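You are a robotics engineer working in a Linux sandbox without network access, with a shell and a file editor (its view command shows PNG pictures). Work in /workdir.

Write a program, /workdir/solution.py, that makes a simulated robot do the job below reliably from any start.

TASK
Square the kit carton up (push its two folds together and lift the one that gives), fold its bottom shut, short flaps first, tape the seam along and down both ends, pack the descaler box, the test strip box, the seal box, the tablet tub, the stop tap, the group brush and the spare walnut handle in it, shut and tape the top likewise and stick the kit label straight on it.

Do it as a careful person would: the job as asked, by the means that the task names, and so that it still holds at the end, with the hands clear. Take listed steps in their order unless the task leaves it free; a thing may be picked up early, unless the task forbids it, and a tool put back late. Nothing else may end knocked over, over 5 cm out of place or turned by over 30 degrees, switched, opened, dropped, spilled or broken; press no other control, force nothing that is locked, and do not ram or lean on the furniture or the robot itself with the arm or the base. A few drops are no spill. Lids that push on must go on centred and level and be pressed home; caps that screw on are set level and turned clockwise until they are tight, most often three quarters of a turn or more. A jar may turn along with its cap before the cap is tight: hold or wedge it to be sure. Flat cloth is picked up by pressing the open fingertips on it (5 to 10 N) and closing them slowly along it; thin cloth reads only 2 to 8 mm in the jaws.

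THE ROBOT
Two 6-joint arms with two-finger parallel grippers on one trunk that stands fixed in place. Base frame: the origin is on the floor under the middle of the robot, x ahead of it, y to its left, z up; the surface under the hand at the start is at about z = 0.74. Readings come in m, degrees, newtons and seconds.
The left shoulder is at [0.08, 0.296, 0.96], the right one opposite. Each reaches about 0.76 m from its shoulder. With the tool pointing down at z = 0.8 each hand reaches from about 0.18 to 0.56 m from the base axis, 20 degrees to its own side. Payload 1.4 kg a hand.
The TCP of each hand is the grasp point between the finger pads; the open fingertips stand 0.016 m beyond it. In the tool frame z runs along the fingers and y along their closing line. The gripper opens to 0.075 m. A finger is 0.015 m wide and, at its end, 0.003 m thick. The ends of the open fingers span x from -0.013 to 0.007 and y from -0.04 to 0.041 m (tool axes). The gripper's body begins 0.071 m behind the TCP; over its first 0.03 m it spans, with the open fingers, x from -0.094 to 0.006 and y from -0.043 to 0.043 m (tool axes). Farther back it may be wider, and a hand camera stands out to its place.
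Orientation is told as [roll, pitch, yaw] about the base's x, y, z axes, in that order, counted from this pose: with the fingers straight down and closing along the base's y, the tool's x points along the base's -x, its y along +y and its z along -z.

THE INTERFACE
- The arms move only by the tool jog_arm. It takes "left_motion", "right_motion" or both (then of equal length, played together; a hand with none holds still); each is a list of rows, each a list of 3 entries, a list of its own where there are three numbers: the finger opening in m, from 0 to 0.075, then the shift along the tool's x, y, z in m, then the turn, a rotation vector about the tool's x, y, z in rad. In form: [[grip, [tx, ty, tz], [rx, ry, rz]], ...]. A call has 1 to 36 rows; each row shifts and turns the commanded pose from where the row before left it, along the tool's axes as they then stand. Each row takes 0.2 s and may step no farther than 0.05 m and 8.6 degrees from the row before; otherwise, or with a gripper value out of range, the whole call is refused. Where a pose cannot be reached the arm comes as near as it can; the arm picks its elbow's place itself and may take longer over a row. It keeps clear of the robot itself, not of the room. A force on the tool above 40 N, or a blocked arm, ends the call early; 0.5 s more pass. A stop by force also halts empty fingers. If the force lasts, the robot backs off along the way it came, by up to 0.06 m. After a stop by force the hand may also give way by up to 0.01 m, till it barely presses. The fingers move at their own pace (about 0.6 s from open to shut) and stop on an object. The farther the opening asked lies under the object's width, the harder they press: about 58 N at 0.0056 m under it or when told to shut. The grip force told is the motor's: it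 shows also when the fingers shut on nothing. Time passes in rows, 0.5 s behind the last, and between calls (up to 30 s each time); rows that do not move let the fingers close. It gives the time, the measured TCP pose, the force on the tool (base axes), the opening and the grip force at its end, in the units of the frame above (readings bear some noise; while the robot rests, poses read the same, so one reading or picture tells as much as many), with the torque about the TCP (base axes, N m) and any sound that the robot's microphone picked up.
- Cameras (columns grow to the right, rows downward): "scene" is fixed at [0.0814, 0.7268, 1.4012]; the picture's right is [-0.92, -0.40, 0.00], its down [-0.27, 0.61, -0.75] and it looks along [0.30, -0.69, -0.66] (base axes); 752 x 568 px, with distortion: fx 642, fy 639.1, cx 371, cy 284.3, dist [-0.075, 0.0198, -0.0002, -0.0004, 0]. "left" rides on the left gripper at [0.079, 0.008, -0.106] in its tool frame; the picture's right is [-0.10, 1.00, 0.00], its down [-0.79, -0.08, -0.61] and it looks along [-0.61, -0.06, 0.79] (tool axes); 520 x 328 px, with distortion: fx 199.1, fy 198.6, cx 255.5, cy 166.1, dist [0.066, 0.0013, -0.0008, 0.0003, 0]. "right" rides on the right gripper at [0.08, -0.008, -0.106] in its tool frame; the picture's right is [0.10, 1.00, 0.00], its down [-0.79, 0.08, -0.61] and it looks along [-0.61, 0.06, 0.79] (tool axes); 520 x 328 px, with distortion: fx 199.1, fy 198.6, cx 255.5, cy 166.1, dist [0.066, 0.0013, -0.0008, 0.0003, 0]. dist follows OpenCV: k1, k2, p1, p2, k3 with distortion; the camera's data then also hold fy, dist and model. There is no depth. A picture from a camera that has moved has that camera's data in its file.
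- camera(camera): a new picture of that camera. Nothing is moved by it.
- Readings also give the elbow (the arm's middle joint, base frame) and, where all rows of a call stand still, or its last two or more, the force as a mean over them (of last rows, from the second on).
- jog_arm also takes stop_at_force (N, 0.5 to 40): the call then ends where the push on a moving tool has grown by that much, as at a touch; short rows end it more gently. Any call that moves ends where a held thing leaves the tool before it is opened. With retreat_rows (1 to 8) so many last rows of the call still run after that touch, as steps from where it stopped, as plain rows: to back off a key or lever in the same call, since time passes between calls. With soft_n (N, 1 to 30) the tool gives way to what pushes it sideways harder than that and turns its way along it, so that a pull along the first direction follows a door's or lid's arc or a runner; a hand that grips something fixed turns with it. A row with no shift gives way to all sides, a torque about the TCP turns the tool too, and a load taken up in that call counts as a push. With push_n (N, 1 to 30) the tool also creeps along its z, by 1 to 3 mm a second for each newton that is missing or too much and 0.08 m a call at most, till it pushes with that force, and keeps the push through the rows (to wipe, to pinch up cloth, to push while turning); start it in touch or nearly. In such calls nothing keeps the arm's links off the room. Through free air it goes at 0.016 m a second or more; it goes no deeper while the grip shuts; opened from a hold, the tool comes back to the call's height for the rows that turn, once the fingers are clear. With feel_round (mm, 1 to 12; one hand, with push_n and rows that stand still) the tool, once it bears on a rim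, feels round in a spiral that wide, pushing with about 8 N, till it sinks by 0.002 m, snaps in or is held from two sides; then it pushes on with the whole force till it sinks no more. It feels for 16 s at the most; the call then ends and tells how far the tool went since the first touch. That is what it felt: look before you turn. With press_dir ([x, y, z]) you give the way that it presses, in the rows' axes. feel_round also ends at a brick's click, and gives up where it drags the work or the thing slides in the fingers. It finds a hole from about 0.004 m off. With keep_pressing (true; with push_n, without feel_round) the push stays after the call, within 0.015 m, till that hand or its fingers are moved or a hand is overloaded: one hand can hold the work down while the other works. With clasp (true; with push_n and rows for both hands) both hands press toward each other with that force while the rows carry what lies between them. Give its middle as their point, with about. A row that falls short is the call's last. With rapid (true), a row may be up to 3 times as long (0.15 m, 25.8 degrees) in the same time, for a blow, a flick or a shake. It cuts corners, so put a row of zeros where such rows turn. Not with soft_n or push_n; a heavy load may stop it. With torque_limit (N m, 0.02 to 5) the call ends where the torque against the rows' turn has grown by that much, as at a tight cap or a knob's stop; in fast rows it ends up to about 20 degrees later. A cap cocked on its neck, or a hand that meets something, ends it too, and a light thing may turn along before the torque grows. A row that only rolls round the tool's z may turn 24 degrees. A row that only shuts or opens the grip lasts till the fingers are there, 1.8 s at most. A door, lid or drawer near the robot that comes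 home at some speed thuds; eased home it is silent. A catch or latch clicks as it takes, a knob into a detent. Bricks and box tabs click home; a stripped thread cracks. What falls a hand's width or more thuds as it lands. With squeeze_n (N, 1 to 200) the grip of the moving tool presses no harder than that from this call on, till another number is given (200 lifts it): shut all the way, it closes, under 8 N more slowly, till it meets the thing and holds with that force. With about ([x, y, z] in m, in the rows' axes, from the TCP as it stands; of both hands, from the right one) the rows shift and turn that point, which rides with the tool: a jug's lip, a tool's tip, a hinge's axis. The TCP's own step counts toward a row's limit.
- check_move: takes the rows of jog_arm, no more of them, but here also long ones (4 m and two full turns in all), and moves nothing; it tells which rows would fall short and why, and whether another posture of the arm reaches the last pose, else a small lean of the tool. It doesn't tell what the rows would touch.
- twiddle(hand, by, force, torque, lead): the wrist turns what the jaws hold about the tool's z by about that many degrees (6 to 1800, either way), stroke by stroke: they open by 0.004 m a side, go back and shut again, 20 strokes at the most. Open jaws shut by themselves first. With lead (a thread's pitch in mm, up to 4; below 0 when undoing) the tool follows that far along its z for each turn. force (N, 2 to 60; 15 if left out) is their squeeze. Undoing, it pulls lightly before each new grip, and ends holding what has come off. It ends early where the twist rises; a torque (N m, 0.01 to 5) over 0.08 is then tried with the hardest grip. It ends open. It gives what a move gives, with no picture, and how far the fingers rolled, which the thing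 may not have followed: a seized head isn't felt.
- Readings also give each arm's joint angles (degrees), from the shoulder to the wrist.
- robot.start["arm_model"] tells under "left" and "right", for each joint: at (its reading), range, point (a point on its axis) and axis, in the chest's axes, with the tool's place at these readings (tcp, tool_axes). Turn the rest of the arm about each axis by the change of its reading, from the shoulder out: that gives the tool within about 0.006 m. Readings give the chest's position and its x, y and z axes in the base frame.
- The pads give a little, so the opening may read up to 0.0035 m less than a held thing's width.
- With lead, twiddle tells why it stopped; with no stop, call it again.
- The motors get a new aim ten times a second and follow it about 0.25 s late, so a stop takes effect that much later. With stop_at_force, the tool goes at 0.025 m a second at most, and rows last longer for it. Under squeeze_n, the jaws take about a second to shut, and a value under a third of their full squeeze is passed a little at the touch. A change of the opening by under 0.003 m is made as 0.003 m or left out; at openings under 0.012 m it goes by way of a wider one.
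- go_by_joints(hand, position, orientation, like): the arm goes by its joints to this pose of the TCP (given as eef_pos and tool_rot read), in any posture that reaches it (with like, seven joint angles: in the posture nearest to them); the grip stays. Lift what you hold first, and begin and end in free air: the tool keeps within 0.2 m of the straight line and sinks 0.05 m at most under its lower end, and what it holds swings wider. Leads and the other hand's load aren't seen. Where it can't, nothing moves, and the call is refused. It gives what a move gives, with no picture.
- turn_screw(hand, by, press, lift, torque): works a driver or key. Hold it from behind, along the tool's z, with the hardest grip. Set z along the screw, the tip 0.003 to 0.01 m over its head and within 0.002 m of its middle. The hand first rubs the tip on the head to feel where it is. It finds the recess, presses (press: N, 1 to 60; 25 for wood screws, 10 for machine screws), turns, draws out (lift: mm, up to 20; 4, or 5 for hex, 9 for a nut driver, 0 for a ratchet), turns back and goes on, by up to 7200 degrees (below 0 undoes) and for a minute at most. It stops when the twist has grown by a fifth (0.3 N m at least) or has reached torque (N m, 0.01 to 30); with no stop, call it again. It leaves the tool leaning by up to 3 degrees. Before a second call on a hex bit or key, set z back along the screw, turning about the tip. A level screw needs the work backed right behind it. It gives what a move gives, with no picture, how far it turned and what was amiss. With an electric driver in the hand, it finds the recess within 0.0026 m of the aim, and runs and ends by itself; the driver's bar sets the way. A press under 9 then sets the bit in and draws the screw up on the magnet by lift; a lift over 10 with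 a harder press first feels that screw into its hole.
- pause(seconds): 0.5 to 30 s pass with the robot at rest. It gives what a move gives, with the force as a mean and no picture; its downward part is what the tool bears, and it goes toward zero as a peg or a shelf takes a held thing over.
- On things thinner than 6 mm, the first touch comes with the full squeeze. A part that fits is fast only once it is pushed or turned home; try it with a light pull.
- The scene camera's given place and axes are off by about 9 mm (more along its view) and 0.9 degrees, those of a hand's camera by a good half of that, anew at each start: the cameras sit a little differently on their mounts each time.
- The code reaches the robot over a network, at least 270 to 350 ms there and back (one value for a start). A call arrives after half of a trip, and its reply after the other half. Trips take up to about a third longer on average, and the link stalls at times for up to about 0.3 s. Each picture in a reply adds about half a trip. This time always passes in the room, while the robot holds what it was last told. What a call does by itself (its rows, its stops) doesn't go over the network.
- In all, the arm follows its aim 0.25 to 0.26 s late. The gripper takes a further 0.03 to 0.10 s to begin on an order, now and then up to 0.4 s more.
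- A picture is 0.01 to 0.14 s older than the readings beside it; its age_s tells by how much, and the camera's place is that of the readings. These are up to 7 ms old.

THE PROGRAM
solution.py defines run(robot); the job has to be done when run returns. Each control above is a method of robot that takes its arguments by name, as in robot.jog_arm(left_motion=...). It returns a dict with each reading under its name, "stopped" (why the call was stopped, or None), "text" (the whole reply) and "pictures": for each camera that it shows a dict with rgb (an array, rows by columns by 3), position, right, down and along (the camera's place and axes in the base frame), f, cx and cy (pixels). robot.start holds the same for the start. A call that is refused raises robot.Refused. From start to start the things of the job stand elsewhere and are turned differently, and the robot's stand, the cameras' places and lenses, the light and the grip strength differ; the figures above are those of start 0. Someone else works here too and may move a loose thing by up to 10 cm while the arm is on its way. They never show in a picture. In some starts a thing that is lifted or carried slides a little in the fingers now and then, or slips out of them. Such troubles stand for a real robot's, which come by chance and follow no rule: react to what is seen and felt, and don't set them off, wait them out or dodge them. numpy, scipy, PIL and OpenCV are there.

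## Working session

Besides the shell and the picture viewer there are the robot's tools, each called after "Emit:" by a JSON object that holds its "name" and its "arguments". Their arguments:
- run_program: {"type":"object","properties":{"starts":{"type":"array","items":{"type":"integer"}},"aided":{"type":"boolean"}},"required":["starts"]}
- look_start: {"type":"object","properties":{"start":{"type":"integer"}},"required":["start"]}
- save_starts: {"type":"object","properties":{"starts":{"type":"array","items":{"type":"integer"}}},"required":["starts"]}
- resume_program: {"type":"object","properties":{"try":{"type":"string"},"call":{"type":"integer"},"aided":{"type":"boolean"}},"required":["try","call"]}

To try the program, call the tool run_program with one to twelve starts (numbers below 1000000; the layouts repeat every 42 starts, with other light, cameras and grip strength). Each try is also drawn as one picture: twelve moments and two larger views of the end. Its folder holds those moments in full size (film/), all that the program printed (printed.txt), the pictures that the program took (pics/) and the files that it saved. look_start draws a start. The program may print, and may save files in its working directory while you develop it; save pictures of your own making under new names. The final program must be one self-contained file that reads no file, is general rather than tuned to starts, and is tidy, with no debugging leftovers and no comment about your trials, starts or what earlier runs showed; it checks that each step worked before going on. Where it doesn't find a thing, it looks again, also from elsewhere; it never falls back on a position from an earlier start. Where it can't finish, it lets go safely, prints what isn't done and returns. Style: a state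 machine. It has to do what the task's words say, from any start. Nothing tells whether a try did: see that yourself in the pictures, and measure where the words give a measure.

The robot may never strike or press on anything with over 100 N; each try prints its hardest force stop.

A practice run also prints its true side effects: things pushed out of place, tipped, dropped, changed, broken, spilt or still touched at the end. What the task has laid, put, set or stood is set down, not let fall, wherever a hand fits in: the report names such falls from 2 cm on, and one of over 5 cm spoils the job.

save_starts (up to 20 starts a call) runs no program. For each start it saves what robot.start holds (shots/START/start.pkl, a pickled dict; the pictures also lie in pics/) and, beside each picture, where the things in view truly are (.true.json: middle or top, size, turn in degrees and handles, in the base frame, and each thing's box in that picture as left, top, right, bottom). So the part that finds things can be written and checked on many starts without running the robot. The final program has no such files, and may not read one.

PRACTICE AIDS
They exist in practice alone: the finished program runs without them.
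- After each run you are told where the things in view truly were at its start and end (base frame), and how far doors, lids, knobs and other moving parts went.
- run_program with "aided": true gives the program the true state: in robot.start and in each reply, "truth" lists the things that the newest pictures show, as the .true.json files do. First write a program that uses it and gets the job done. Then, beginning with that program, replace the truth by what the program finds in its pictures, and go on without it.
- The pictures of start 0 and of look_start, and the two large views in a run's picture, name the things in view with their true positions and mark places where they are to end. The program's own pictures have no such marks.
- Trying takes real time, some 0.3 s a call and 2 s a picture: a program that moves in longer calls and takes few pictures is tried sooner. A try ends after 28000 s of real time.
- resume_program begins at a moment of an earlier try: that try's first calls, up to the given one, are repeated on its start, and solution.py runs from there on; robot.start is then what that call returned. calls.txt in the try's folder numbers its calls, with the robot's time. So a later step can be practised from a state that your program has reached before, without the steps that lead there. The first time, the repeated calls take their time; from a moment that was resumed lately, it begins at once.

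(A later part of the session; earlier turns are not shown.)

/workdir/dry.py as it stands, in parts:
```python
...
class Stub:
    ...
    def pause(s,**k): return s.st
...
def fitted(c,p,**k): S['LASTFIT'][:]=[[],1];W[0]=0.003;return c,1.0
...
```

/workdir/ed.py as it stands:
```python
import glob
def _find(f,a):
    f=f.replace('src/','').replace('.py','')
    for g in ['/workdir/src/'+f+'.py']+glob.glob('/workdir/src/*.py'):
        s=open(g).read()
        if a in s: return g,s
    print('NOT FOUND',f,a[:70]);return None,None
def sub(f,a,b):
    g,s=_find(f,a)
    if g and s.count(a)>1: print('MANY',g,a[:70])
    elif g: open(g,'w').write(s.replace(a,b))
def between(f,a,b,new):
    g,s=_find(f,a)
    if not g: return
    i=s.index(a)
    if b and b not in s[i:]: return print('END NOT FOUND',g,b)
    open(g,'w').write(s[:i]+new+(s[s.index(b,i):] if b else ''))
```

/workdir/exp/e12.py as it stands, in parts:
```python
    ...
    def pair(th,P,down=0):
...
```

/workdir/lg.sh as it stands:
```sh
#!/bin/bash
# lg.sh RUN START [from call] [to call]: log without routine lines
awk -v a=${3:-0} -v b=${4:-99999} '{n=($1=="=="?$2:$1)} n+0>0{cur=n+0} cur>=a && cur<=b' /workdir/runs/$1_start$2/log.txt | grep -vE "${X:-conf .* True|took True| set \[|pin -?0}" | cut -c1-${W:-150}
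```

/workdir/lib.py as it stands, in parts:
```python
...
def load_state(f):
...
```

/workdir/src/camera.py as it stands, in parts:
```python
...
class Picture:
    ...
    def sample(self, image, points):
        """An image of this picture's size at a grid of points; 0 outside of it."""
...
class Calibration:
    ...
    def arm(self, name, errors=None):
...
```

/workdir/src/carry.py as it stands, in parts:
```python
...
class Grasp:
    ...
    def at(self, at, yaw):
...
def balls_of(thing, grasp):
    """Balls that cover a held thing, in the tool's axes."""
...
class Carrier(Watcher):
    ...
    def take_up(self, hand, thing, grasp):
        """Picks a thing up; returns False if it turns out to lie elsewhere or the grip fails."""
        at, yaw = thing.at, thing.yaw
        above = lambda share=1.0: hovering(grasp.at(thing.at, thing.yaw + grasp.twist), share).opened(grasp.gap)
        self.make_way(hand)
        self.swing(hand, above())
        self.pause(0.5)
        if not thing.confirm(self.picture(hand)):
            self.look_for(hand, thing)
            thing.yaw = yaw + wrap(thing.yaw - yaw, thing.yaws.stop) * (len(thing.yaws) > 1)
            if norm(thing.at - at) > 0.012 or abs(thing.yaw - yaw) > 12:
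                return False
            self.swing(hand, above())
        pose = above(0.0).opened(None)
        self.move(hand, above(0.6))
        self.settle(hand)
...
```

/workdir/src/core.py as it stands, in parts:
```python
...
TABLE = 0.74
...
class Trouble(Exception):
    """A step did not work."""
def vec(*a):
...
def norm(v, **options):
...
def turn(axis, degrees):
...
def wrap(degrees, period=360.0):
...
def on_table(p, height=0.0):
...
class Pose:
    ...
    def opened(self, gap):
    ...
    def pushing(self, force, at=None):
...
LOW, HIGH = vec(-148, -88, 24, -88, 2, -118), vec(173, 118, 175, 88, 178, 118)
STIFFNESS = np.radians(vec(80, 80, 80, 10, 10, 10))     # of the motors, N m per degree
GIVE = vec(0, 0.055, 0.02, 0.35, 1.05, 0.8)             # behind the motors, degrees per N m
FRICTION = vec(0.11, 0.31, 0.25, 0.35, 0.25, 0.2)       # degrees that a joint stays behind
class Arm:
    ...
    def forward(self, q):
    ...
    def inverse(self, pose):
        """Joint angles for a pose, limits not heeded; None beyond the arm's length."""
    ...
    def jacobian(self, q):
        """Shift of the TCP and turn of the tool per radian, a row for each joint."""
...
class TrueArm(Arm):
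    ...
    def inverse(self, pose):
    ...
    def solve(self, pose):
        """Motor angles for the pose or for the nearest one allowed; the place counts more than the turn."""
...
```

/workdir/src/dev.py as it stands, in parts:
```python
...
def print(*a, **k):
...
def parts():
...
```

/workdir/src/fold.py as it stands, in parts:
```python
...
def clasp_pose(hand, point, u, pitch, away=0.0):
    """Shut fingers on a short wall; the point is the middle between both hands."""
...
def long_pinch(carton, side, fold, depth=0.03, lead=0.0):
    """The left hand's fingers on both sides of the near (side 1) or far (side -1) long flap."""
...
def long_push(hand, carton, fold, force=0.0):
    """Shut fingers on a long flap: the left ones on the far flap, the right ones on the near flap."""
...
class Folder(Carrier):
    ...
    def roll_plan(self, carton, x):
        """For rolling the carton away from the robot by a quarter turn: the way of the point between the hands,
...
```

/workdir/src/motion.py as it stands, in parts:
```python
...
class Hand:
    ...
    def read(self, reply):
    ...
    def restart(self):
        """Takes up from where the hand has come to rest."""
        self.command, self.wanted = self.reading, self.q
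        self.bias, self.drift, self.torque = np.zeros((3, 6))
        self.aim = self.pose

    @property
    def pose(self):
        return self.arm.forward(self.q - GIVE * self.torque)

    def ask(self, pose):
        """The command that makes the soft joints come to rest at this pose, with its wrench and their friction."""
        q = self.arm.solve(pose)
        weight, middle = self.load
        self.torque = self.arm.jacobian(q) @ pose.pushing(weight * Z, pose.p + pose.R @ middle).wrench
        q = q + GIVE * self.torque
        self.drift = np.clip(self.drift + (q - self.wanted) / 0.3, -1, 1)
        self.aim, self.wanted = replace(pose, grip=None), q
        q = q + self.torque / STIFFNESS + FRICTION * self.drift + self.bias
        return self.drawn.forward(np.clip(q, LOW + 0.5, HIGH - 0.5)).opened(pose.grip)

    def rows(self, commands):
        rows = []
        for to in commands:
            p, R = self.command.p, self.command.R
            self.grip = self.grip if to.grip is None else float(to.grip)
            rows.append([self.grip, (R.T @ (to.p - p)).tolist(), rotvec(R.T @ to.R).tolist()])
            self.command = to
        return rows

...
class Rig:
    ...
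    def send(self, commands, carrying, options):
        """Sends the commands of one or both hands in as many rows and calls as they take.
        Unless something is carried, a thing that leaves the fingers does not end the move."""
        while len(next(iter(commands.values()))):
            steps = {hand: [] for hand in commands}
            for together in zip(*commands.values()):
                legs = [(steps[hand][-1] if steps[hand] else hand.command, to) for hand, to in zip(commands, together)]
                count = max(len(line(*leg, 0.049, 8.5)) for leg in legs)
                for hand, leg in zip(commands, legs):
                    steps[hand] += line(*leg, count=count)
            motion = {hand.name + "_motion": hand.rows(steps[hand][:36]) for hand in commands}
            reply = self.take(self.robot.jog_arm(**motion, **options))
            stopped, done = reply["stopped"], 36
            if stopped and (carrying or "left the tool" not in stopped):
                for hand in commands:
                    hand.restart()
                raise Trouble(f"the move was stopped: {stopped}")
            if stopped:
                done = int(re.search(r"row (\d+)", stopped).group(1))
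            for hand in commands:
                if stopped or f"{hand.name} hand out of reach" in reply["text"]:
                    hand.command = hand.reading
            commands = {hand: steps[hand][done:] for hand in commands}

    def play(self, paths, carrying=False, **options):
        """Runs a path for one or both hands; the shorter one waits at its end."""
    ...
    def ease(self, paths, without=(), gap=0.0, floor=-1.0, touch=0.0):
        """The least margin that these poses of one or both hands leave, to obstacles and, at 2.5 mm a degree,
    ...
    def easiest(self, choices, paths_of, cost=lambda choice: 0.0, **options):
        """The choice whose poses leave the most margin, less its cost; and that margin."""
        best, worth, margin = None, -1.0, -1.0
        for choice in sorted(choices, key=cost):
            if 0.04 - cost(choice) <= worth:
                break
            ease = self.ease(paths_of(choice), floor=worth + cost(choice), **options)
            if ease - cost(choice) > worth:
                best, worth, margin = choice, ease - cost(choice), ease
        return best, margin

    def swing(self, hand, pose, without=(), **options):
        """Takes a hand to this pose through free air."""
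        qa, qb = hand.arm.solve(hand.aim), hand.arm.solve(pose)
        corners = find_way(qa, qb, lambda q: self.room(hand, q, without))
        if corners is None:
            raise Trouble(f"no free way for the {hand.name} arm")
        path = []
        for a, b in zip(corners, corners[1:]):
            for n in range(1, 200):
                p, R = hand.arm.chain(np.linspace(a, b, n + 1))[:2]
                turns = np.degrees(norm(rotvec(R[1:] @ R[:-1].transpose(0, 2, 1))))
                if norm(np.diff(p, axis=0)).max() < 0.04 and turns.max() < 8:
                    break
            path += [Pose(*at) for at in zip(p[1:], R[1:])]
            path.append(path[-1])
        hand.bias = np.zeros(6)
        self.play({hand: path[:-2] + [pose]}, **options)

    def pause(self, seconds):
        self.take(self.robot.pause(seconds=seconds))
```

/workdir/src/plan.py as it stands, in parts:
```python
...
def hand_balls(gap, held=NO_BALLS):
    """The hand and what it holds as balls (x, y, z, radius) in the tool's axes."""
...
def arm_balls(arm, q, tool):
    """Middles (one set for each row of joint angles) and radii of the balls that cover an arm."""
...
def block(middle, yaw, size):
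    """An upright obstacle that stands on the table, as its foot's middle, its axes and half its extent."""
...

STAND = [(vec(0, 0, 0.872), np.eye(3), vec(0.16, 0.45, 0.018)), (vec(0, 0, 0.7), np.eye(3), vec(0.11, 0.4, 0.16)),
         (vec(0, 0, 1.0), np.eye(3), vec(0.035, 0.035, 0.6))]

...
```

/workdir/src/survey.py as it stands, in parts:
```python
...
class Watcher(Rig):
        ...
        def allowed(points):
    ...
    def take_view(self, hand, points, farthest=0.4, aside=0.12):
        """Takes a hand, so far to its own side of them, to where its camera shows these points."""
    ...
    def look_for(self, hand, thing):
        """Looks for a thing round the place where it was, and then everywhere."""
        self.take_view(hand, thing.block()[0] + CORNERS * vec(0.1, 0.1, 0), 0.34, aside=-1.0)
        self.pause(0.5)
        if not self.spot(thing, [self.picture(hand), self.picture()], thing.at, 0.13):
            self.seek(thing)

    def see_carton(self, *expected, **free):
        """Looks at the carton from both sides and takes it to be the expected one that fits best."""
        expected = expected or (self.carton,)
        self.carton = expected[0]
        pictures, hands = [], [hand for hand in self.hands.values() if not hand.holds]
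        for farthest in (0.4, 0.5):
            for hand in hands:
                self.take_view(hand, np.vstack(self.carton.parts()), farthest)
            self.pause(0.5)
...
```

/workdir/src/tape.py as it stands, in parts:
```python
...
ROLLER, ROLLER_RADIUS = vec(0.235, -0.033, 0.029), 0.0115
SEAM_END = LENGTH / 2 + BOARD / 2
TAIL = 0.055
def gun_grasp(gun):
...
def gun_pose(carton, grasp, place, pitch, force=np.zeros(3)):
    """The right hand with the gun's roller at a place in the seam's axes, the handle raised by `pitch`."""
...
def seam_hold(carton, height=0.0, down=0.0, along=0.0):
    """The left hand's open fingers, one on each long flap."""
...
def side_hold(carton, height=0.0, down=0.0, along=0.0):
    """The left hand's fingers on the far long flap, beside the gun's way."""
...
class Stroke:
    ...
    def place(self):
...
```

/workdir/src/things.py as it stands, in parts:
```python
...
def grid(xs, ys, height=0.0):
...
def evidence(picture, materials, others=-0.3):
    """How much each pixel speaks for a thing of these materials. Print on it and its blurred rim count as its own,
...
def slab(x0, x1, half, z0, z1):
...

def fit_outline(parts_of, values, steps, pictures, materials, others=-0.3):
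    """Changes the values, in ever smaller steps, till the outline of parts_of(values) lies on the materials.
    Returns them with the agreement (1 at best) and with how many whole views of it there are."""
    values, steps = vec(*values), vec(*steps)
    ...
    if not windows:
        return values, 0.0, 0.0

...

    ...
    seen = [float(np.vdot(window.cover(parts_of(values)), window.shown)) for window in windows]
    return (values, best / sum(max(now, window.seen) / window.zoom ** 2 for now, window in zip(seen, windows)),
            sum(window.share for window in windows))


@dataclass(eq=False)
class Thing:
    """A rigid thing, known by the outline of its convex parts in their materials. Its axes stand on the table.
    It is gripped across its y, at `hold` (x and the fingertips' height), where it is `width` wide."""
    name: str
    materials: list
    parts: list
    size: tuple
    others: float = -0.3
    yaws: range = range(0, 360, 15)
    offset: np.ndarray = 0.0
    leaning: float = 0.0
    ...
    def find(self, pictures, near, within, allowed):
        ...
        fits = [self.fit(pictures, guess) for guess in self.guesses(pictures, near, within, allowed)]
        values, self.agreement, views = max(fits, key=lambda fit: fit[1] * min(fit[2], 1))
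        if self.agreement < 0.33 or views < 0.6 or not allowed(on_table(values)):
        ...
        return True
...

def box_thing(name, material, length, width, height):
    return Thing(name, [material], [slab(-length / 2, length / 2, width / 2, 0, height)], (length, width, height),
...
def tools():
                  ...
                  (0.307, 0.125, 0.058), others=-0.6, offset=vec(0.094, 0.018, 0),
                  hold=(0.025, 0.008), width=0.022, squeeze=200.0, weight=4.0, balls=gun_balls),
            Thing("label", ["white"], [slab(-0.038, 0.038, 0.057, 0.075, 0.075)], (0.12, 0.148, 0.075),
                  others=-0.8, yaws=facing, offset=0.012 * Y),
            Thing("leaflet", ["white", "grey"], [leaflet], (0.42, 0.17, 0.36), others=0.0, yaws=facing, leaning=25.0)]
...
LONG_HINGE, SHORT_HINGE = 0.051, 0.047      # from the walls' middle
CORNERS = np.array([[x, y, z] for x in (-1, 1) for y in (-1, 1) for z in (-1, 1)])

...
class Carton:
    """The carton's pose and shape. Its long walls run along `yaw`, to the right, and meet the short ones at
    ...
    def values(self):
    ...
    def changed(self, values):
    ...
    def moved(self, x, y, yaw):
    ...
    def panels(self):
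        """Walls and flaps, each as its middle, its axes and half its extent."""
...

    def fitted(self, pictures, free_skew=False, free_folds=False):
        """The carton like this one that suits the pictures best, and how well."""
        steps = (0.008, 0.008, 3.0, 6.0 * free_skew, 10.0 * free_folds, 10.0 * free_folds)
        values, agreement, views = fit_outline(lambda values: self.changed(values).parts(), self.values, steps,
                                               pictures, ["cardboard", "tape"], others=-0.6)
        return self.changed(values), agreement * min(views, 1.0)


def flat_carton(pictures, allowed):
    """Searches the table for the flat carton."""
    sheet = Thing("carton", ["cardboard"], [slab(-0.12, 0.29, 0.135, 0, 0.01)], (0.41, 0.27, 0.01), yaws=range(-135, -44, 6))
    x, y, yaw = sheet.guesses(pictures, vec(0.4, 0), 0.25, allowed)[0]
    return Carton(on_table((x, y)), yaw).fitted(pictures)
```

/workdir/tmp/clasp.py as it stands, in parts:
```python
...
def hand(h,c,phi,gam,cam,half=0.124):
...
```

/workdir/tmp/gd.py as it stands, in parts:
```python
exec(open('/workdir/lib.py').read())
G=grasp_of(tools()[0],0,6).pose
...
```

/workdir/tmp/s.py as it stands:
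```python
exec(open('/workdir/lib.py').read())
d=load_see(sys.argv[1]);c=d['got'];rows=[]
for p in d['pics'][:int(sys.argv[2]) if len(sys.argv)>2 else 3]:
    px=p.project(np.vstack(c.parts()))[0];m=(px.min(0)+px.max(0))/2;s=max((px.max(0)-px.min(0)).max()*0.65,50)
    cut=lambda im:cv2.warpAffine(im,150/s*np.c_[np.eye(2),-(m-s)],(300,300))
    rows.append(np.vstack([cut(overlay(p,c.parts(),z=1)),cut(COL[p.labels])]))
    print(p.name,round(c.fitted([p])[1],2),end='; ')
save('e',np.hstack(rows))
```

```bash
cd /workdir
python3 - <<'E'
from ed import *
sub('plan','''(vec(0, 0, 1.0), np.eye(3), vec(0.035, 0.035, 0.6))]''','''(vec(-0.04, 0, 1.0), np.eye(3), vec(0.035, 0.035, 0.6)), (vec(0.02, 0, 1.33), np.eye(3), vec(0.07, 0.07, 0.06))]''')
sub('plan','''STAND = [(vec(0, 0, 0.872), np.eye(3), vec(0.16, 0.45, 0.018))''','''STAND = [(vec(0, 0, 0.872), np.eye(3), vec(0.16, 0.45, 0.018))''')
sub('things','hold=(0.025, 0.008), width=0.022','hold=(0.04, 0.008), width=0.022')
E
cat > tmp/ts.py <<'E'
exec(open('/workdir/lib.py').read())
J,T=load_state(sys.argv[1]);J.robot=None;J.gun.hold=tools()[0].hold
wall, grasp = SEAM_END + ROLLER_RADIUS, gun_grasp(J.gun)
places = ((-wall - 0.04, -0.055, 106), (-wall, 0.012, 104), (wall - 0.02, 0.012, 34), (wall, -TAIL, 32), (wall + 0.02, -TAIL, 62),(wall+.04,.04,50))
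J.right.held=balls_of(J.gun,grasp)
print('R: start edge mid down cut away | L: hover hold side pinch push')
for x,y,yaw in eval(sys.argv[2]):
    c=replace(J.carton.moved(x,y,yaw),skew=90.)
    P=[gun_pose(c,grasp,vec(a,0,u),p) for a,u,p in places]
    R=[J.ease({J.right:[p]},['carton']) for p in P]
    L=[J.ease({J.left:[p]},['carton']) for p in (seam_hold(c,0.085),seam_hold(c),side_hold(c),long_pinch(c,1,29,-0.02),long_push(J.left,c,20)+0.02*(Z+c.across))]
    q=[J.right.arm.inverse(p) for p in P[:2]]
    print(x,y,yaw,(np.array(R)*1000).round().astype(int),(np.array(L)*1000).round().astype(int),[None if a is None else int(a[2]) for a in q])
E
python3 tmp/ts.py '083_start3/state_1008*' '[(x,y,a) for x in (.39,.41,.43,.45) for y in (-.03,.02) for a in (-30,-40,-50)]'
```

```text
R: start edge mid down cut away | L: hover hold side pinch push
0.39 -0.03 -30 [ 23  40   9 -30   5   4] [40 40 40 40 40] [84, 92]
0.39 -0.03 -40 [ 23  40  13 -30   6   9] [40 40 40 40 40] [101, 106]
0.39 -0.03 -50 [ 14  40  22 -23  11  22] [40 40 40 40 40] [116, 118]
0.39 0.02 -30 [ 23  40   6 -30   5   2] [40 40 40 40 40] [83, 90]
0.39 0.02 -40 [ 23  40  12 -30   6   9] [40 40 40 40 40] [101, 105]
0.39 0.02 -50 [ 23  40  17 -23  11  14] [40 40 40 40 40] [117, 118]
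0.41 -0.03 -30 [ 23  40  29 -22  19  24] [40 40 40 40 40] [76, 85]
0.41 -0.03 -40 [ 23  40  28 -16  20  25] [40 40 40 40 40] [95, 100]
0.41 -0.03 -50 [21 40 33 -3 27 36] [40 40 40 40 40] [111, 113]
0.41 0.02 -30 [ 17  40  22 -22  19  18] [40 40 40 40 40] [75, 83]
0.41 0.02 -40 [ 23  40  25 -16  20  22] [40 40 40 40 40] [95, 99]
0.41 0.02 -50 [23 40 28 -3 27 26] [40 40 40 40 40] [112, 113]
0.43 -0.03 -30 [15 40 40 -2 29 40] [40 40 40 40 40] [67, 77]
0.43 -0.03 -40 [23 40 40 -1 29 40] [40 40 40 40 40] [88, 94]
0.43 -0.03 -50 [23 40 40  0 29 40] [40 40 36 40 40] [105, 108]
0.43 0.02 -30 [-1 40 37 -2 29 34] [40 40 40 40 40] [66, 76]
0.43 0.02 -40 [23 40 36 -1 29 36] [40 40 40 40 40] [88, 93]
0.43 0.02 -50 [23 40 37  0 29 38] [40 40 37 40 40] [106, 107]
0.45 -0.03 -30 [ 6 40 40 -1 29 40] [40 40 40 40 40] [56, 69]
0.45 -0.03 -40 [23 40 40 -1 29 40] [40 40 40 40 40] [80, 87]
0.45 -0.03 -50 [23 40 40 10 29 40] [  40   40 -125   40   40] [99, 102]
0.45 0.02 -30 [-19  40  40  -1  29  40] [40 40 40 40 40] [56, 67]
0.45 0.02 -40 [14 40 40 -1 29 40] [40 40 40 40 40] [80, 86]
0.45 0.02 -50 [23 40 40 10 29 40] [40 40 16 40 40] [99, 102]
```

```bash
cd /workdir && python3 tmp/ts.py '083_start3/state_467*' '[(x,y,a) for x in (.39,.41,.43,.45) for y in (-.03,.02) for a in (-38,-45,-52)]'; grep -hE "Trouble|press_long  " runs/083_start{2,6}/log.txt | head; awk '$1>=462 && $1<=476' runs/083_start2/stroke.txt | cut -c1-100 | tail -4
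```

```text
R: start edge mid down cut away | L: hover hold side pinch push
0.39 -0.03 -38 [40 40 11 -5 40 -9] [40 40 40 40 40] [89, 89]
0.39 -0.03 -45 [40 40 19  5 40 -5] [40 40 40 40 40] [101, 99]
0.39 -0.03 -52 [40 40 28 11 40 13] [40 40 17 40 40] [111, 107]
0.39 0.02 -38 [40 40 11 -6 40  0] [40 40 40 40 40] [89, 89]
0.39 0.02 -45 [40 40 16  0 40 14] [40 40 39 40 40] [101, 98]
0.39 0.02 -52 [40 40 19  7 40 17] [40 40 16 40 40] [112, 107]
0.41 -0.03 -38 [40 40 26 10 40 -9] [40 40 40 40 40] [82, 83]
0.41 -0.03 -45 [40 40 32 18 40 -5] [40 40 32 40 40] [95, 93]
0.41 -0.03 -52 [40 40 38 22 40 13] [40 40 -4 33 40] [106, 102]
0.41 0.02 -38 [40 40 24 10 40 -1] [40 40 40 40 40] [82, 82]
0.41 0.02 -45 [40 40 26 12 40 15] [40 40 29 40 40] [95, 93]
0.41 0.02 -52 [40 40 31 16 40 21] [40 40  0 38 40] [106, 102]
0.43 -0.03 -38 [40 40 40 26 40 -9] [40 40 40 40 40] [75, 76]
0.43 -0.03 -45 [40 40 40 32 40 -4] [40 40 15 38 40] [88, 88]
0.43 -0.03 -52 [40 40 40 34 40 14] [  40   40 -125   -3   40] [100, 97]
0.43 0.02 -38 [40 40 37 24 40 -1] [40 40 40 40 40] [75, 75]
0.43 0.02 -45 [40 40 37 24 40 15] [40 40 15 40 40] [89, 87]
0.43 0.02 -52 [40 40 40 26 40 22] [  40   40 -125   25   40] [101, 97]
0.45 -0.03 -38 [40 40 40 40 40 -4] [16 40 33 28 40] [66, 69]
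0.45 -0.03 -45 [40 40 40 40 40  5] [  16   40 -125 -125   40] [81, 81]
0.45 -0.03 -52 [40 40 40 40 40 15] [  11   40 -125 -125   40] [94, 92]
0.45 0.02 -38 [37 40 40 34 40  3] [40 40 30 40 40] [66, 68]
0.45 0.02 -45 [40 40 40 36 40 16] [40 40 -6 32 40] [82, 80]
0.45 0.02 -52 [40 40 40 36 40 23] [  40   40 -125    5   40] [95, 91]
393 717s press_long  y-29 t90 th=88 bb=47 fb=47 lb=89 rb=89 
Trouble in tape_seam: the move was stopped: stopped in row 5 (right hand): the arm was blocked; the commanded pose is now the measured one
432 791s press_long  y-30 t90 th=89 bb=47 fb=48 lb=90 rb=88 
Trouble in tape_seam: the move was stopped: stopped in row 4 (right hand): the arm was blocked; the commanded pose is now the measured one
470 [126 -46] a32 H-7 V2 at 127 -0 -47 true 132 -7 -48 g22 C -2 -0 -1 rip
471 [126 -46] a41 H-6 V0 at 127 -4 -38 true 132 -8 -40 g22 C -2 -0 -1 rip
472 [129 -46] a49 H-6 V0 at 127 -4 -38 true 133 -11 -38 g22 C -2 -0 -1 snap
474 [166 -46] a49 H0 V0 at 169 -1 -44 true 176 -7 -48 g22 C -2 1 -1 
```

```bash
cd /workdir; awk '$1>=482 && $1<=548' runs/083_start3/stroke.txt | cut -c1-100 | sed -n '5,36p'
```

```text
493 [-134 -55] a106 H7 V0 at -135 3 -52 true -136 -12 -46 g22 C -1 -2 -1 rip
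494 [-135 -49] a106 H7 V0 at -135 3 -52 true -137 -13 -47 g22 C -1 -2 -1 
495 [-135 -43] a106 H7 V0 at -136 2 -44 true -138 -14 -40 g22 C -1 -2 -1 rip
496 [-135 -37] a106 H7 V0 at -136 0 -37 true -136 -14 -33 g22 C -1 -2 -1 
497 [-135 -31] a106 H7 V0 at -137 -0 -34 true -137 -14 -30 g22 C -1 -2 -1 
498 [-135 -25] a106 H7 V0 at -134 1 -35 true -136 -14 -25 g22 C -1 -2 -1 
499 [-135 -18] a106 H5 V0 at -142 -7 -13 true -138 -16 -20 g22 C -1 -2 -1 rip
500 [-135 -12] a106 H3 V0 at -134 -5 2 true -131 -18 5 g22 C -1 -2 -1 
501 [-135 -6] a106 H2 V0 at -127 4 -4 true -128 -12 7 g22 C 0 -1 -1 rip
503 [-115 8] a102 H1 V1 at -145 -9 42 true -128 -11 6 g22 C -0 -0 -1 
504 [-115 8] a102 H1 V1 at -134 -2 23 true -129 -10 6 g22 C 0 -1 -1 
505 [-115 8] a102 H1 V1 at -86 2 8 true -89 -15 11 g22 C -0 -0 -1 
506 [-115 8] a102 H1 V1 at -84 12 7 true -84 -7 11 g22 C -0 -0 -1 
507 [-115 8] a102 H1 V1 at -102 5 3 true -102 -13 13 g22 C -0 -0 -1 
508 [-115 8] a100 H2 V4 at -103 3 8 true -101 -12 12 g22 C -0 -0 -1 
509 [-115 8] a100 H2 V8 at -98 7 -5 true -101 -12 12 g22 C -0 -0 -1 
510 [-107 8] a98 H2 V9 at -107 -3 12 true -101 -14 11 g22 C -0 -0 -1 
511 [-95 8] a94 H2 V10 at -109 -8 25 true -99 -15 11 g22 C 0 -1 -1 
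514 [-78 7] a87 H2 V7 at -74 -2 8 true -71 -16 11 g22 C -1 -2 -1 rip
515 [-60 8] a81 H2 V7 at -60 -2 9 true -58 -14 11 g22 C -1 -2 -1 rip
516 [-43 9] a76 H2 V7 at -50 -2 9 true -47 -15 12 g22 C -1 -2 -1 
517 [-26 9] a70 H2 V7 at -32 -1 10 true -29 -15 11 g22 C -1 -2 -1 
518 [-9 10] a65 H2 V7 at -11 -1 10 true -9 -15 11 g22 C -1 -2 -1 
519 [9 10] a60 H2 V7 at 5 -1 11 true 8 -16 11 g22 C -1 -2 -1 
520 [26 11] a54 H2 V7 at 26 -3 11 true 29 -16 11 g22 C -1 -2 -1 
521 [43 11] a49 H2 V7 at 44 -1 12 true 46 -15 11 g22 C -1 -2 -1 
522 [60 12] a43 H2 V7 at 63 -1 12 true 66 -14 11 g22 C -1 -2 -1 snap
523 [78 12] a38 H2 V7 at 74 -2 12 true 76 -14 10 g22 C -1 -2 -1 
524 [95 12] a34 H2 V7 at 94 -1 13 true 94 -14 11 g22 C -1 -2 -1 
525 [101 13] a34 H2 V7 at 99 -1 12 true 101 -16 11 g22 C -1 -2 -1 
526 [107 12] a34 H2 V7 at 107 -1 12 true 108 -16 11 g22 C -1 -2 -1 
528 [107 12] a32 H2 V1 at 108 0 8 true 107 -14 11 g22 C -1 -2 -1 
```

```bash
cd /workdir && python3 tr.py 083_start3 1241 1249 r | cut -c1-60;  W=200 X=zzz ./lg.sh 083 3 1238 1253 | grep '!!' | cut -c1-170; python3 tr.py 083_start3 1209 1217 r | cut -c1-60; W=200 X=zzz ./lg.sh 083 3 1208 1218 | grep '!!' | cut -c1-170; python3 - <<'E'
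exec(open('/workdir/lib.py').read())
J,T=load_state('083_start3/state_1238*');print(J.edges,T['blue tape gun'],J.gun_home,J.label.at)
for s in (0,1,2,3,6,8,9,16):
    f=sorted(glob.glob(f'runs/083_start{s}/state_*place_flat*'))
    J,T=load_state(f[0][5:]);print(s,J.edges,J.gun_home,J.gun.at,J.gun.yaw)
E
```

```text
1241 r [ 497 -620 832] off[24 8 9] F[-1 2 0] g60 l[263 187 7
1242 r [ 498 -628 804] off[30 7 11] F[-5 4 1] g60 l[263 187 
1243 r [ 496 -628 801] off[28 7 9] F[ 5 -5 0] g60 l[263 187 
1244 r [ 495 -629 801] off[27 7 8] F[ 0 -2 0] g60 l[263 187 
1245 r [ 495 -629 800] off[27 7 8] F[ 0 -1 0] g60 l[263 187 
1246 r [ 503 -626 757] off[33 8 9] F[-2 2 0] g60 l[263 187 7
1247 r [ 503 -626 758] off[33 8 10] F[-1 -1 1] g60 l[263 187
1248 r [ 503 -626 757] off[33 8 9] F[-2 0 0] g60 l[263 187 7
1249 r [ 484 -628 823] off[17 8 0] F[ 0 0 -1] g60 l[263 187 
1209 r [189 264 992] off[ 14 29 -111] F[-1 2 -1] g22 l[215 1
1210 r [ 712 -321 838] off[274 322 45] F[ 4 0 -3] g22 l[216 
1211 r [ 459 -635 793] off[21 8 0] F[-5 6 -4] g22 l[216 163 
1212 r [ 459 -635 795] off[21 8 2] F[-2 0 -5] g22 l[216 163 
1213 r [ 459 -635 795] off[21 8 2] F[-2 2 -3] g22 l[216 163 
1214 r [ 459 -635 795] off[21 8 2] F[-2 2 -5] g22 l[216 163 
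1215 r [ 474 -636 774] off[34 6 16] F[ 0 -1 0] g22 l[216 163
1216 r [ 479 -635 768] off[38 6 20] F[-2 2 -1] g22 l[216 163
1217 r [ 476 -635 756] off[36 7 8] F[0 0 0] g38 l[216 163 79
!! ['right hand out of reach, approached as far as the arm can: row 30 (row 30: the arm is stretched; short by 0.038 m and 5.0 degrees)']
(array([ 0.18 , -0.855]), array([0.86 , 0.435])) {'name': 'blue tape gun', 'centre': [0.521, -0.576, 0.769], 'size': [0.307, 0.125, 0.058], 'yaw': 36.0, 'tilt': 0, 'foot_top_z': [0.74, 0.798], 'handles': [[0.455, -0.645, 0.769]]} (array([ 0.433, -0.557,  0.74 ]), np.float64(4.885993485342027)) [ 0.561 -0.341  0.74 ]
0 (array([ 0.18 , -0.755]), array([0.86 , 0.535])) (array([ 0.35, -0.46,  0.74]), np.float64(-6.514657980456036)) [ 0.44 -0.56  0.74] 40
1 (array([ 0.23 , -0.705]), array([0.91 , 0.585])) (array([ 0.351, -0.422,  0.74 ]), np.float64(10.928338762214992)) [ 0.46 -0.54  0.74] 40
2 (array([ 0.23, -0.75]), array([0.91, 0.54])) (array([ 0.412, -0.457,  0.74 ]), np.float64(-8.078175895765526)) [ 0.44 -0.56  0.74] 40
3 (array([ 0.18 , -0.855]), array([0.86 , 0.435])) (array([ 0.433, -0.557,  0.74 ]), np.float64(4.885993485342027)) [ 0.4  -0.66  0.74] 40
6 (array([ 0.28, -0.7 ]), array([0.96, 0.59])) (array([ 0.404, -0.414,  0.74 ]), np.float64(2.4429967426709993)) [ 0.46 -0.54  0.74] 40
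8 (array([ 0.13, -0.75]), array([0.81, 0.54])) (array([ 0.248, -0.464,  0.74 ]), np.float64(1.6123778501628578)) [ 0.24 -0.64  0.74] 40
9 (array([ 0.23, -0.8 ]), array([0.91, 0.49])) (array([ 0.436, -0.518,  0.74 ]), np.float64(-15.1954397394137)) [ 0.44 -0.56  0.74] 40
16 (array([ 0.15 , -0.755]), array([0.83 , 0.535])) (array([ 0.226, -0.4  ,  0.74 ]), np.float64(-3.045602605863195)) [ 0.26 -0.64  0.74] 40
```

```bash
cd /workdir && cat > tmp/low.py <<'E'
exec(open('/workdir/lib.py').read())
J,T=load_state('083_start8/state_230*');J.robot=None
print(J.bench.values,J.edges,[(t.name[:6],t.at[:2].round(2).tolist()) for t in J.items],J.label.at,J.label.yaw)
def low(carton,x,hand,H=0.05):
    way,_=J.roll_plan(carton,x);out=[]
    P=[clasp_pose(hand,*way[0],0.035)]+[clasp_pose(hand,*at) for at in way]+[clasp_pose(hand,*way[-2],0.02)]
    m,r=arm_balls(hand.arm,np.array([hand.arm.solve(p) for p in P]),hand_balls(0.))
    k=m[...,2]-r<TABLE+H;R=np.broadcast_to(r,k.shape)[k];M=m[k]
    if not len(M): return 'none',(m[...,2]-r).min()-TABLE
    return (M[:,:2]-R[:,None]).min(0).round(2),(M[:,:2]+R[:,None]).max(0).round(2),round((m[...,2]-r).min()-TABLE,3)
for name,c in (('first y.12',replace(J.bench,skew=90.)),('first y0',replace(J.bench.moved(.43,0,-90),skew=90.)),('second',Carton(on_table((.41,0)),-90,90.,True,(90,)*4)),('third',Carton(on_table((.38,0)),-90,90.,shut=True))):
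    for x in (.34,.38,.42): print(name,x,low(c,x,J.left),low(c,x,J.right))
E
python3 tmp/low.py; grep -hE "roll|Trouble" runs/083_start{0,8,9}/log.txt | cut -c1-150; grep -h -A1 " roll " runs/083_start{0,1,3,8,9}/log.txt | grep SEE | cut -c1-90
```

```text
[  0.42   0.12 -90.     2.     0.     0.  ] (array([ 0.13, -0.75]), array([0.81, 0.54])) [('descal', [0.32, 0.5]), ('test s', [0.2, 0.5]), ('seal b', [0.25, 0.43]), ('tablet', [0.43, 0.5]), ('stop t', [0.23, 0.34]), ('group ', [0.25, 0.26]), ('spare ', [0.5, 0.47])] [ 0.543 -0.248  0.74 ] -90.0
first y.12 0.34 (array([0.35, 0.3 ]), array([0.45, 0.52]), np.float64(0.01)) (array([ 0.35, -0.22]), array([ 0.44, -0.06]), np.float64(0.019))
first y.12 0.38 (array([0.35, 0.3 ]), array([0.46, 0.52]), np.float64(0.01)) (array([ 0.35, -0.22]), array([ 0.44, -0.06]), np.float64(0.019))
first y.12 0.42 (array([0.35, 0.3 ]), array([0.46, 0.52]), np.float64(0.01)) (array([ 0.35, -0.22]), array([ 0.44, -0.06]), np.float64(0.019))
first y0 0.34 (array([0.36, 0.18]), array([0.45, 0.34]), np.float64(0.019)) (array([ 0.36, -0.34]), array([ 0.45, -0.18]), np.float64(0.019))
first y0 0.38 (array([0.36, 0.18]), array([0.45, 0.34]), np.float64(0.019)) (array([ 0.36, -0.34]), array([ 0.45, -0.18]), np.float64(0.019))
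first y0 0.42 (array([0.36, 0.18]), array([0.45, 0.34]), np.float64(0.019)) (array([ 0.36, -0.34]), array([ 0.45, -0.18]), np.float64(0.019))
second 0.34 (array([0.3 , 0.21]), array([0.36, 0.27]), np.float64(0.045)) (array([ 0.3 , -0.37]), array([ 0.42, -0.21]), np.float64(0.045))
second 0.38 (array([0.34, 0.21]), array([0.4 , 0.27]), np.float64(0.045)) (array([ 0.34, -0.35]), array([ 0.46, -0.21]), np.float64(0.045))
second 0.42 (array([0.38, 0.21]), array([0.44, 0.27]), np.float64(0.045)) (array([ 0.38, -0.27]), array([ 0.44, -0.21]), np.float64(0.045))
third 0.34 (array([0.27, 0.18]), array([0.43, 0.37]), np.float64(0.009)) (array([ 0.27, -0.37]), array([ 0.43, -0.18]), np.float64(0.009))
third 0.38 (array([0.31, 0.18]), array([0.46, 0.37]), np.float64(0.009)) (array([ 0.31, -0.37]), array([ 0.46, -0.18]), np.float64(0.009))
third 0.42 (array([0.31, 0.18]), array([0.5 , 0.37]), np.float64(0.009)) (array([ 0.31, -0.37]), array([ 0.5 , -0.18]), np.float64(0.009))
Trouble in square: the move was stopped: stopped in row 3 (left hand): the force on the tool passed its limit at 40 N (the readings are from after the
455 806s roll  y-89 t90 th=80 
707 1261s roll  y-90 t180 th=90 lb=90 rb=90 
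Trouble in turn_over: the move was stopped: stopped in row 7 (left hand): the arm was blocked; the commanded pose is now the measured one
Trouble in check_label: the carton does not look as it should
Trouble in recover: the carton does not look as it should
Trouble in loosen: the move was stopped: stopped in row 4 (left hand): the force on the tool passed its limit at 46 N (the readings are from after the
Trouble in stand_up: the move was stopped: stopped in row 3 (left hand): the force on the tool passed its limit at 40 N (the readings are from after t
1050 1723s roll  y-91 t90 th=83 
309 532s roll  y-89 t90 th=79 
553 954s roll  y-89 t180 th=89 lb=90 rb=90 
Trouble in turn_over: the move was stopped: stopped in row 6 (left hand): the arm was blocked; the commanded pose is now the measured one
Trouble in check_label: the carton does not look as it should
Trouble in recover: the carton does not look as it should
Trouble in recover: the carton does not look as it should
461 SEE q0.95 n3 315 6 y-90 s77 f0/0 err [-4  8  1] max 13 y-89 t90 th=80 
713 SEE q0.96 n3 312 3 y-88 s90 f0/0 err [-7  5  1] max 12 y-90 t180 th=90 bb=90 fb=90 
406 SEE q0.94 n3 388 3 y-87 s78 f0/0 err [-2  3  1] max 5 y-87 t90 th=80 
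655 SEE q0.95 n3 336 0 y-88 s90 f0/0 err [-3  1  1] max 6 y-89 t180 th=89 lb=90 rb=90 
668 SEE q0.93 n3 339 -1 y-90 s90 f0/0 err [-1  1  1] max 3 y-90 t90 th=89 
360 SEE q0.92 n3 370 0 y-89 s84 f0/0 err [-1  1  1] max 2 y-89 t90 th=84 
692 SEE q0.95 n3 390 -3 y-90 s90 f0/0 err [ 1 -2  1] max 3 y-90 t180 th=88 lb=90 rb=90 
705 SEE q0.92 n3 342 -1 y-90 s90 f0/0 err [-1  0  1] max 2 y-90 t90 th=88 
1056 SEE q0.88 n3 436 0 y-90 s79 f0/0 err [-2  2  1] max 6 y-91 t90 th=83 
315 SEE q0.94 n3 335 4 y-89 s77 f0/0 err [-5  2  1] max 6 y-89 t90 th=79 
559 SEE q0.96 n3 332 0 y-87 s90 f0/0 err [-9 -2  1] max 14 y-89 t180 th=89 lb=90 rb=90 
```

```bash
cd /workdir && grep -h inside runs/083_start{0,1,3,9}/log.txt | cut -c1-90; grep -hE "^== .* (pack|fold_short)|squeezed|crease_short  " runs/083_start0/log.txt | tail -12 | cut -c1-150
```

```text
770 inside scaler box q0.43 seen -2 5 true ('-1 8 16', -179, 0) 
788 inside  strip box q0.47 seen -2 -4 true ('-2 -1 9', -179, 3) 
811 inside nut handle q0.45 seen 6 2 true ('2 4 12', 1, 2) 
829 inside roup brush q0.83 seen -20 6 true ('4 9 14', -1, 0) 
849 inside seal box q0.89 seen 3 4 true ('3 5 12', -1, 10) 
869 inside tablet tub q0.94 seen 0 8 true ('-0 11 19', -157, 0) 
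888 inside stop tap q0.11 seen 3 7 true ('1 6 18', 0, 10) 
692 inside scaler box q0.48 seen 8 5 true ('1 7 16', -1, 0) 
714 inside  strip box q0.50 seen 1 -0 true ('0 3 10', -177, 0) 
737 inside nut handle q0.81 seen 6 3 true ('2 5 12', 0, 2) 
759 inside roup brush q0.90 seen 1 4 true ('-1 6 14', 0, 0) 
778 inside seal box q0.87 seen 1 1 true ('0 2 13', 2, 6) 
799 inside tablet tub q0.91 seen 4 7 true ('3 8 19', -93, 0) 
822 inside stop tap q0.05 seen 3 2 true ('0 0 19', 1, 6) 
730 inside scaler box q0.57 seen -2 4 true ('1 8 16', 0, 0) 
749 inside  strip box q0.55 seen -6 -2 true ('0 2 9', 179, 3) 
790 inside nut handle q0.58 seen -5 0 true ('2 3 12', 1, 2) 
831 inside roup brush q0.89 seen 4 2 true ('0 6 14', 0, 0) 
853 inside seal box q0.90 seen 2 2 true ('2 5 12', 1, 10) 
879 inside tablet tub q0.95 seen 0 9 true ('1 11 19', -22, 0) 
900 inside stop tap q0.62 seen 1 2 true ('0 4 19', 0, 10) 
614 inside scaler box q0.41 seen 8 6 true ('2 7 16', 178, 0) 
631 inside  strip box q0.39 seen -2 -2 true ('0 1 9', -180, 3) 
651 inside nut handle q0.47 seen 9 3 true ('5 6 12', -1, 1) 
692 inside roup brush q0.93 seen -1 5 true ('1 6 14', -1, 0) 
710 inside seal box q0.92 seen -2 2 true ('-1 2 13', -179, 6) 
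730 inside tablet tub q0.90 seen 5 8 true ('5 9 19', -167, 0) 
750 inside stop tap q0.33 seen 4 1 true ('3 1 19', -180, 6) 
501 903s crease_short  y-54 t90 th=88 lb=87 rb=90 
== 749 1345s pack
== 770 1384s pack
== 788 1422s pack
== 811 1462s pack
== 829 1498s pack
== 849 1537s pack
== 869 1575s pack
== 888 1612s pack
== 888 1612s fold_short_flaps
930 squeezed -115 -47 -32 g19 | 110 -50 -37 g23 |  th=90 lb=90 lt=154 rb=90 rt=151 
931 1695s crease_short  y-50 t90 th=90 lb=90 lt=88 rb=90 rt=88 
```

```bash
cd /workdir && python3 - <<'E'
from ed import *
# ---- motion: resync after rows that fell short
sub('motion','''        self.bias, self.drift, self.torque = np.zeros((3, 6))
        self.aim = self.pose
''','''        self.bias, self.drift, self.torque = np.zeros((3, 6))
        self.aim, self.unsure = self.pose, False

    def reckon(self):
        """Works out from the joints what the arm is following, since it has not taken a command as given."""
        self.command = self.command_for(self.q, self.torque_at(self.q, replace(self.pose, wrench=self.aim.wrench)))
''')
between('motion','''    def ask(self, pose):''','''    def rows(self''','''    def torque_at(self, q, pose):
        weight, middle = self.load
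        return self.arm.jacobian(q) @ pose.pushing(weight * Z, pose.p + pose.R @ middle).wrench

    def command_for(self, q, torque):
        return self.drawn.forward(np.clip(q + torque / STIFFNESS + FRICTION * self.drift + self.bias, LOW + 0.5, HIGH - 0.5))

    def ask(self, pose):
        """The command that makes the soft joints come to rest at this pose, with its wrench and their friction."""
        q = self.arm.solve(pose)
        self.torque = self.torque_at(q, pose)
        q = q + GIVE * self.torque
        self.drift = np.clip(self.drift + (q - self.wanted) / 0.3, -1, 1)
        self.aim, self.wanted = replace(pose, grip=None), q
        return self.command_for(q, self.torque).opened(pose.grip)

''')
sub('motion','''                if stopped or f"{hand.name} hand out of reach" in reply["text"]:
                    hand.command = hand.reading
''','''                if stopped:
                    hand.command = hand.reading
                elif f"{hand.name} hand out of reach" in reply["text"]:
                    hand.unsure = True
                    hand.reckon()
''')
sub('motion','''        self.play({hand: path[:-2] + [pose]}, **options)
''','''        self.play({hand: path[:-2] + [pose]}, **options)
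        if hand.unsure:
            self.pause(0.5)
            hand.reckon()
            hand.unsure = False
            self.play({hand: [pose]}, **options)
''')
sub('motion','''        return best, margin
''','''        if best is None:
            raise Trouble("there is no room for the next move")
        return best, margin
''')
# ---- things: raw worth of a fit, wide search for the carton
sub('things','''def fit_outline(parts_of, values, steps, pictures, materials, others=-0.3):
    """Changes the values, in ever smaller steps, till the outline of parts_of(values) lies on the materials.
    Returns them with the agreement (1 at best) and with how many whole views of it there are."""''','''@dataclass
class Fit:
    """Fitted values, how many pixels speak for them, their share of the outline, and how many whole views there are."""
    values: np.ndarray
    support: float = 0.0
    agreement: float = 0.0
    views: float = 0.0


def fit_outline(parts_of, values, steps, pictures, materials, others=-0.3):
    """Changes the values, in ever smaller steps, till the outline of parts_of(values) lies on the materials."""''')
sub('things','return values, 0.0, 0.0','return Fit(values)')
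sub('things','''    return (values, best / sum(max(now, window.seen) / window.zoom ** 2 for now, window in zip(seen, windows)),
            sum(window.share for window in windows))''','''    area = sum(max(now, window.seen) / window.zoom ** 2 for now, window in zip(seen, windows))
    return Fit(values, best, best / area, sum(window.share for window in windows))''')
sub('things','''    others: float = -0.3
    yaws''','''    others: float = -0.3
    least: float = 0.33
    yaws''')
between('things','''        values, self.agreement, views = max(fits''','''def box_thing''','''        fit = max(fits, key=lambda fit: fit.agreement * min(fit.views, 1))
        if fit.agreement * min(fit.views / 0.6, 1) < self.least or fit.views < 0.4 or not allowed(on_table(fit.values)):
            return False
        self.at, self.yaw = on_table(fit.values), wrap(fit.values[2])
        return True

    def confirm(self, pictures):
        """Whether close pictures show the thing about where it is known to be; if so, the place is made exact."""
        fit = self.fit(pictures, vec(*self.at[:2], self.yaw))
        at, yaw = on_table(fit.values), fit.values[2]
        if fit.agreement < 0.45 or fit.views < 0.2 or norm(at - self.at) > 0.012 or abs(yaw - self.yaw) > 12:
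            return False
        self.at, self.yaw = at, yaw
        return True


''')
sub('things','others=-0.8, yaws=facing, offset','others=-0.8, least=0.55, yaws=facing, offset')
between('things','''    def fitted(self, pictures''','','''    def fitted(self, pictures, free_skew=False, free_folds=False):
        """The carton like this one that suits the pictures best, and its fit."""
        steps = (0.008, 0.008, 3.0, 6.0 * free_skew, 10.0 * free_folds, 10.0 * free_folds)
        carton = self
        for _ in range(4):
            fit = fit_outline(lambda values: self.changed(values).parts(), carton.values, steps, pictures, CARTON, others=-0.6)
            before, carton = carton, self.changed(fit.values)
            if norm(carton.at - before.at) < 0.005:
                break
        return carton, fit

    def sought(self, pictures):
        """This carton at the place and turn, not far from its own, where the pictures show most of it."""
        images = [evidence(picture, CARTON, -0.6) for picture in pictures]
        middles = grid(*(np.arange(-0.24, 0.25, 0.02) + middle for middle in self.at[:2])).reshape(-1, 3)
        points = np.vstack([middle + 0.8 * CORNERS[::2] * half @ axes.T for middle, axes, half in self.panels()]) - self.at
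        turns = range(-40, 41, 8)
        worth = np.array([sum(picture.sample(image, middles[:, None] + points @ turn(Z, by).T).sum(1)
                              for picture, image in zip(pictures, images)) for by in turns])
        i, j = np.unravel_index(worth.argmax(), worth.shape)
        return self.moved(*middles[j, :2], self.yaw + turns[i])


def flat_carton(pictures, allowed):
    """Searches the table for the flat carton."""
    sheet = Thing("carton", ["cardboard"], [slab(-0.12, 0.29, 0.135, 0, 0.01)], (0.41, 0.27, 0.01), yaws=range(-135, -44, 6))
    x, y, yaw = sheet.guesses(pictures, vec(0.4, 0), 0.25, allowed)[0]
    return Carton(on_table((x, y)), yaw).fitted(pictures)


''')
sub('things','''CORNERS = np.array(''','''CARTON = ["cardboard", "tape"]
CORNERS = np.array(''')
# ---- survey
between('survey','''        for farthest in (0.4, 0.5):''','','''        for attempt, farthest in enumerate((0.4, 0.5, 0.45)):
            for hand in hands:
                self.take_view(hand, np.vstack(self.carton.parts()), farthest)
            self.pause(0.5)
            pictures = pictures[-3:] + [self.picture(hand) for hand in (*hands, None)]
            guesses = [*expected, *(guess.sought(pictures) for guess in expected if attempt)]
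            carton, fit = max((guess.fitted(pictures, **free) for guess in guesses), key=lambda pair: pair[1].support)
            agreement = fit.agreement * min(fit.views, 1.0)
            if agreement > 0.65:
                self.carton = carton
            if agreement > 0.8:
                return pictures
        raise Trouble("the carton does not look as it should")


''')
sub('survey','''thing.block()[0] + CORNERS * vec(0.1, 0.1, 0), 0.34''','''thing.block()[0] + thing.size[2] * Z + CORNERS * vec(0.1, 0.1, 0), 0.34''')
sub('carry','''        if not thing.confirm(self.picture(hand)):''','''        if not thing.confirm([self.picture(camera) for camera in ((hand, None) if thing is self.gun else (hand,))]):''')
E
grep -n "agreement\|fit_outline\|\.fitted\|\.fit(" src/*.py dry.py dry_more.py tmp/r3.py tmp/s.py | grep -v "^src/things" | cut -c1-170; cat dry_more.py
```

```text
src/dev.py:63:_fitted=Carton.fitted;LASTFIT=[]
src/dev.py:66:Carton.fitted=_dfit
src/dev.py:77:        print(f"{NCALL[0]} spot {t.name[-10:]} {r} q{t.agreement:.2f} {thing_err(t)}")
src/dev.py:134:    print(f"{NCALL[0]} conf {t.name[-10:]} {r} q{t.agreement:.2f} {thing_err(t)}")
src/job.py:14:        carton, agreement = flat_carton(pictures, self.on_the_table)
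src/job.py:15:        if agreement < 0.8:
src/job.py:187:        values, agreement = self.label_fit(self.see_carton())
src/job.py:188:        print('label', values, agreement, self.carton.yaw)
src/job.py:189:        if agreement < 0.5:
src/label.py:77:        return fit_outline(parts_of, (*label_place(carton)[:2], carton.yaw + 90), (0.008, 0.008, 4.0), pictures, ["white"], -0.8)[:2]
src/pack.py:65:        values, agreement, _ = fit_outline(parts_of, (*at[:2], yaw), (0.005, 0.005, 4.0), [self.picture(self.left)], thing.materials, -0.6)
src/pack.py:66:        self.fit = values, agreement
src/pack.py:67:        return (on_table(values) - at) @ self.carton.along if agreement > 0.0 else None
src/survey.py:85:        if self.calibration.fit(pictures) < 1000:
src/survey.py:150:            carton, fit = max((guess.fitted(pictures, **free) for guess in guesses), key=lambda pair: pair[1].support)
src/survey.py:151:            agreement = fit.agreement * min(fit.views, 1.0)
src/survey.py:152:            if agreement > 0.65:
src/survey.py:154:            if agreement > 0.8:
dry.py:21:    t.agreement=1;W[0]=t.width
dry.py:29:S['Thing'].find=find;S['Thing'].confirm=find;S['Carton'].fitted=fitted
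tmp/s.py:7:    print(p.name,round(c.fitted([p])[1],2),end='; ')
S['Packer'].lies_off=lambda j,*a:0.0
S['STIFFNESS']*=1e4
S['Folder'].break_open=lambda j:True
S['Taper'].tape_holds=lambda j,p:True
S['Labeller'].label_fit=lambda j,p:((0,0,j.carton.yaw+90),1)
```

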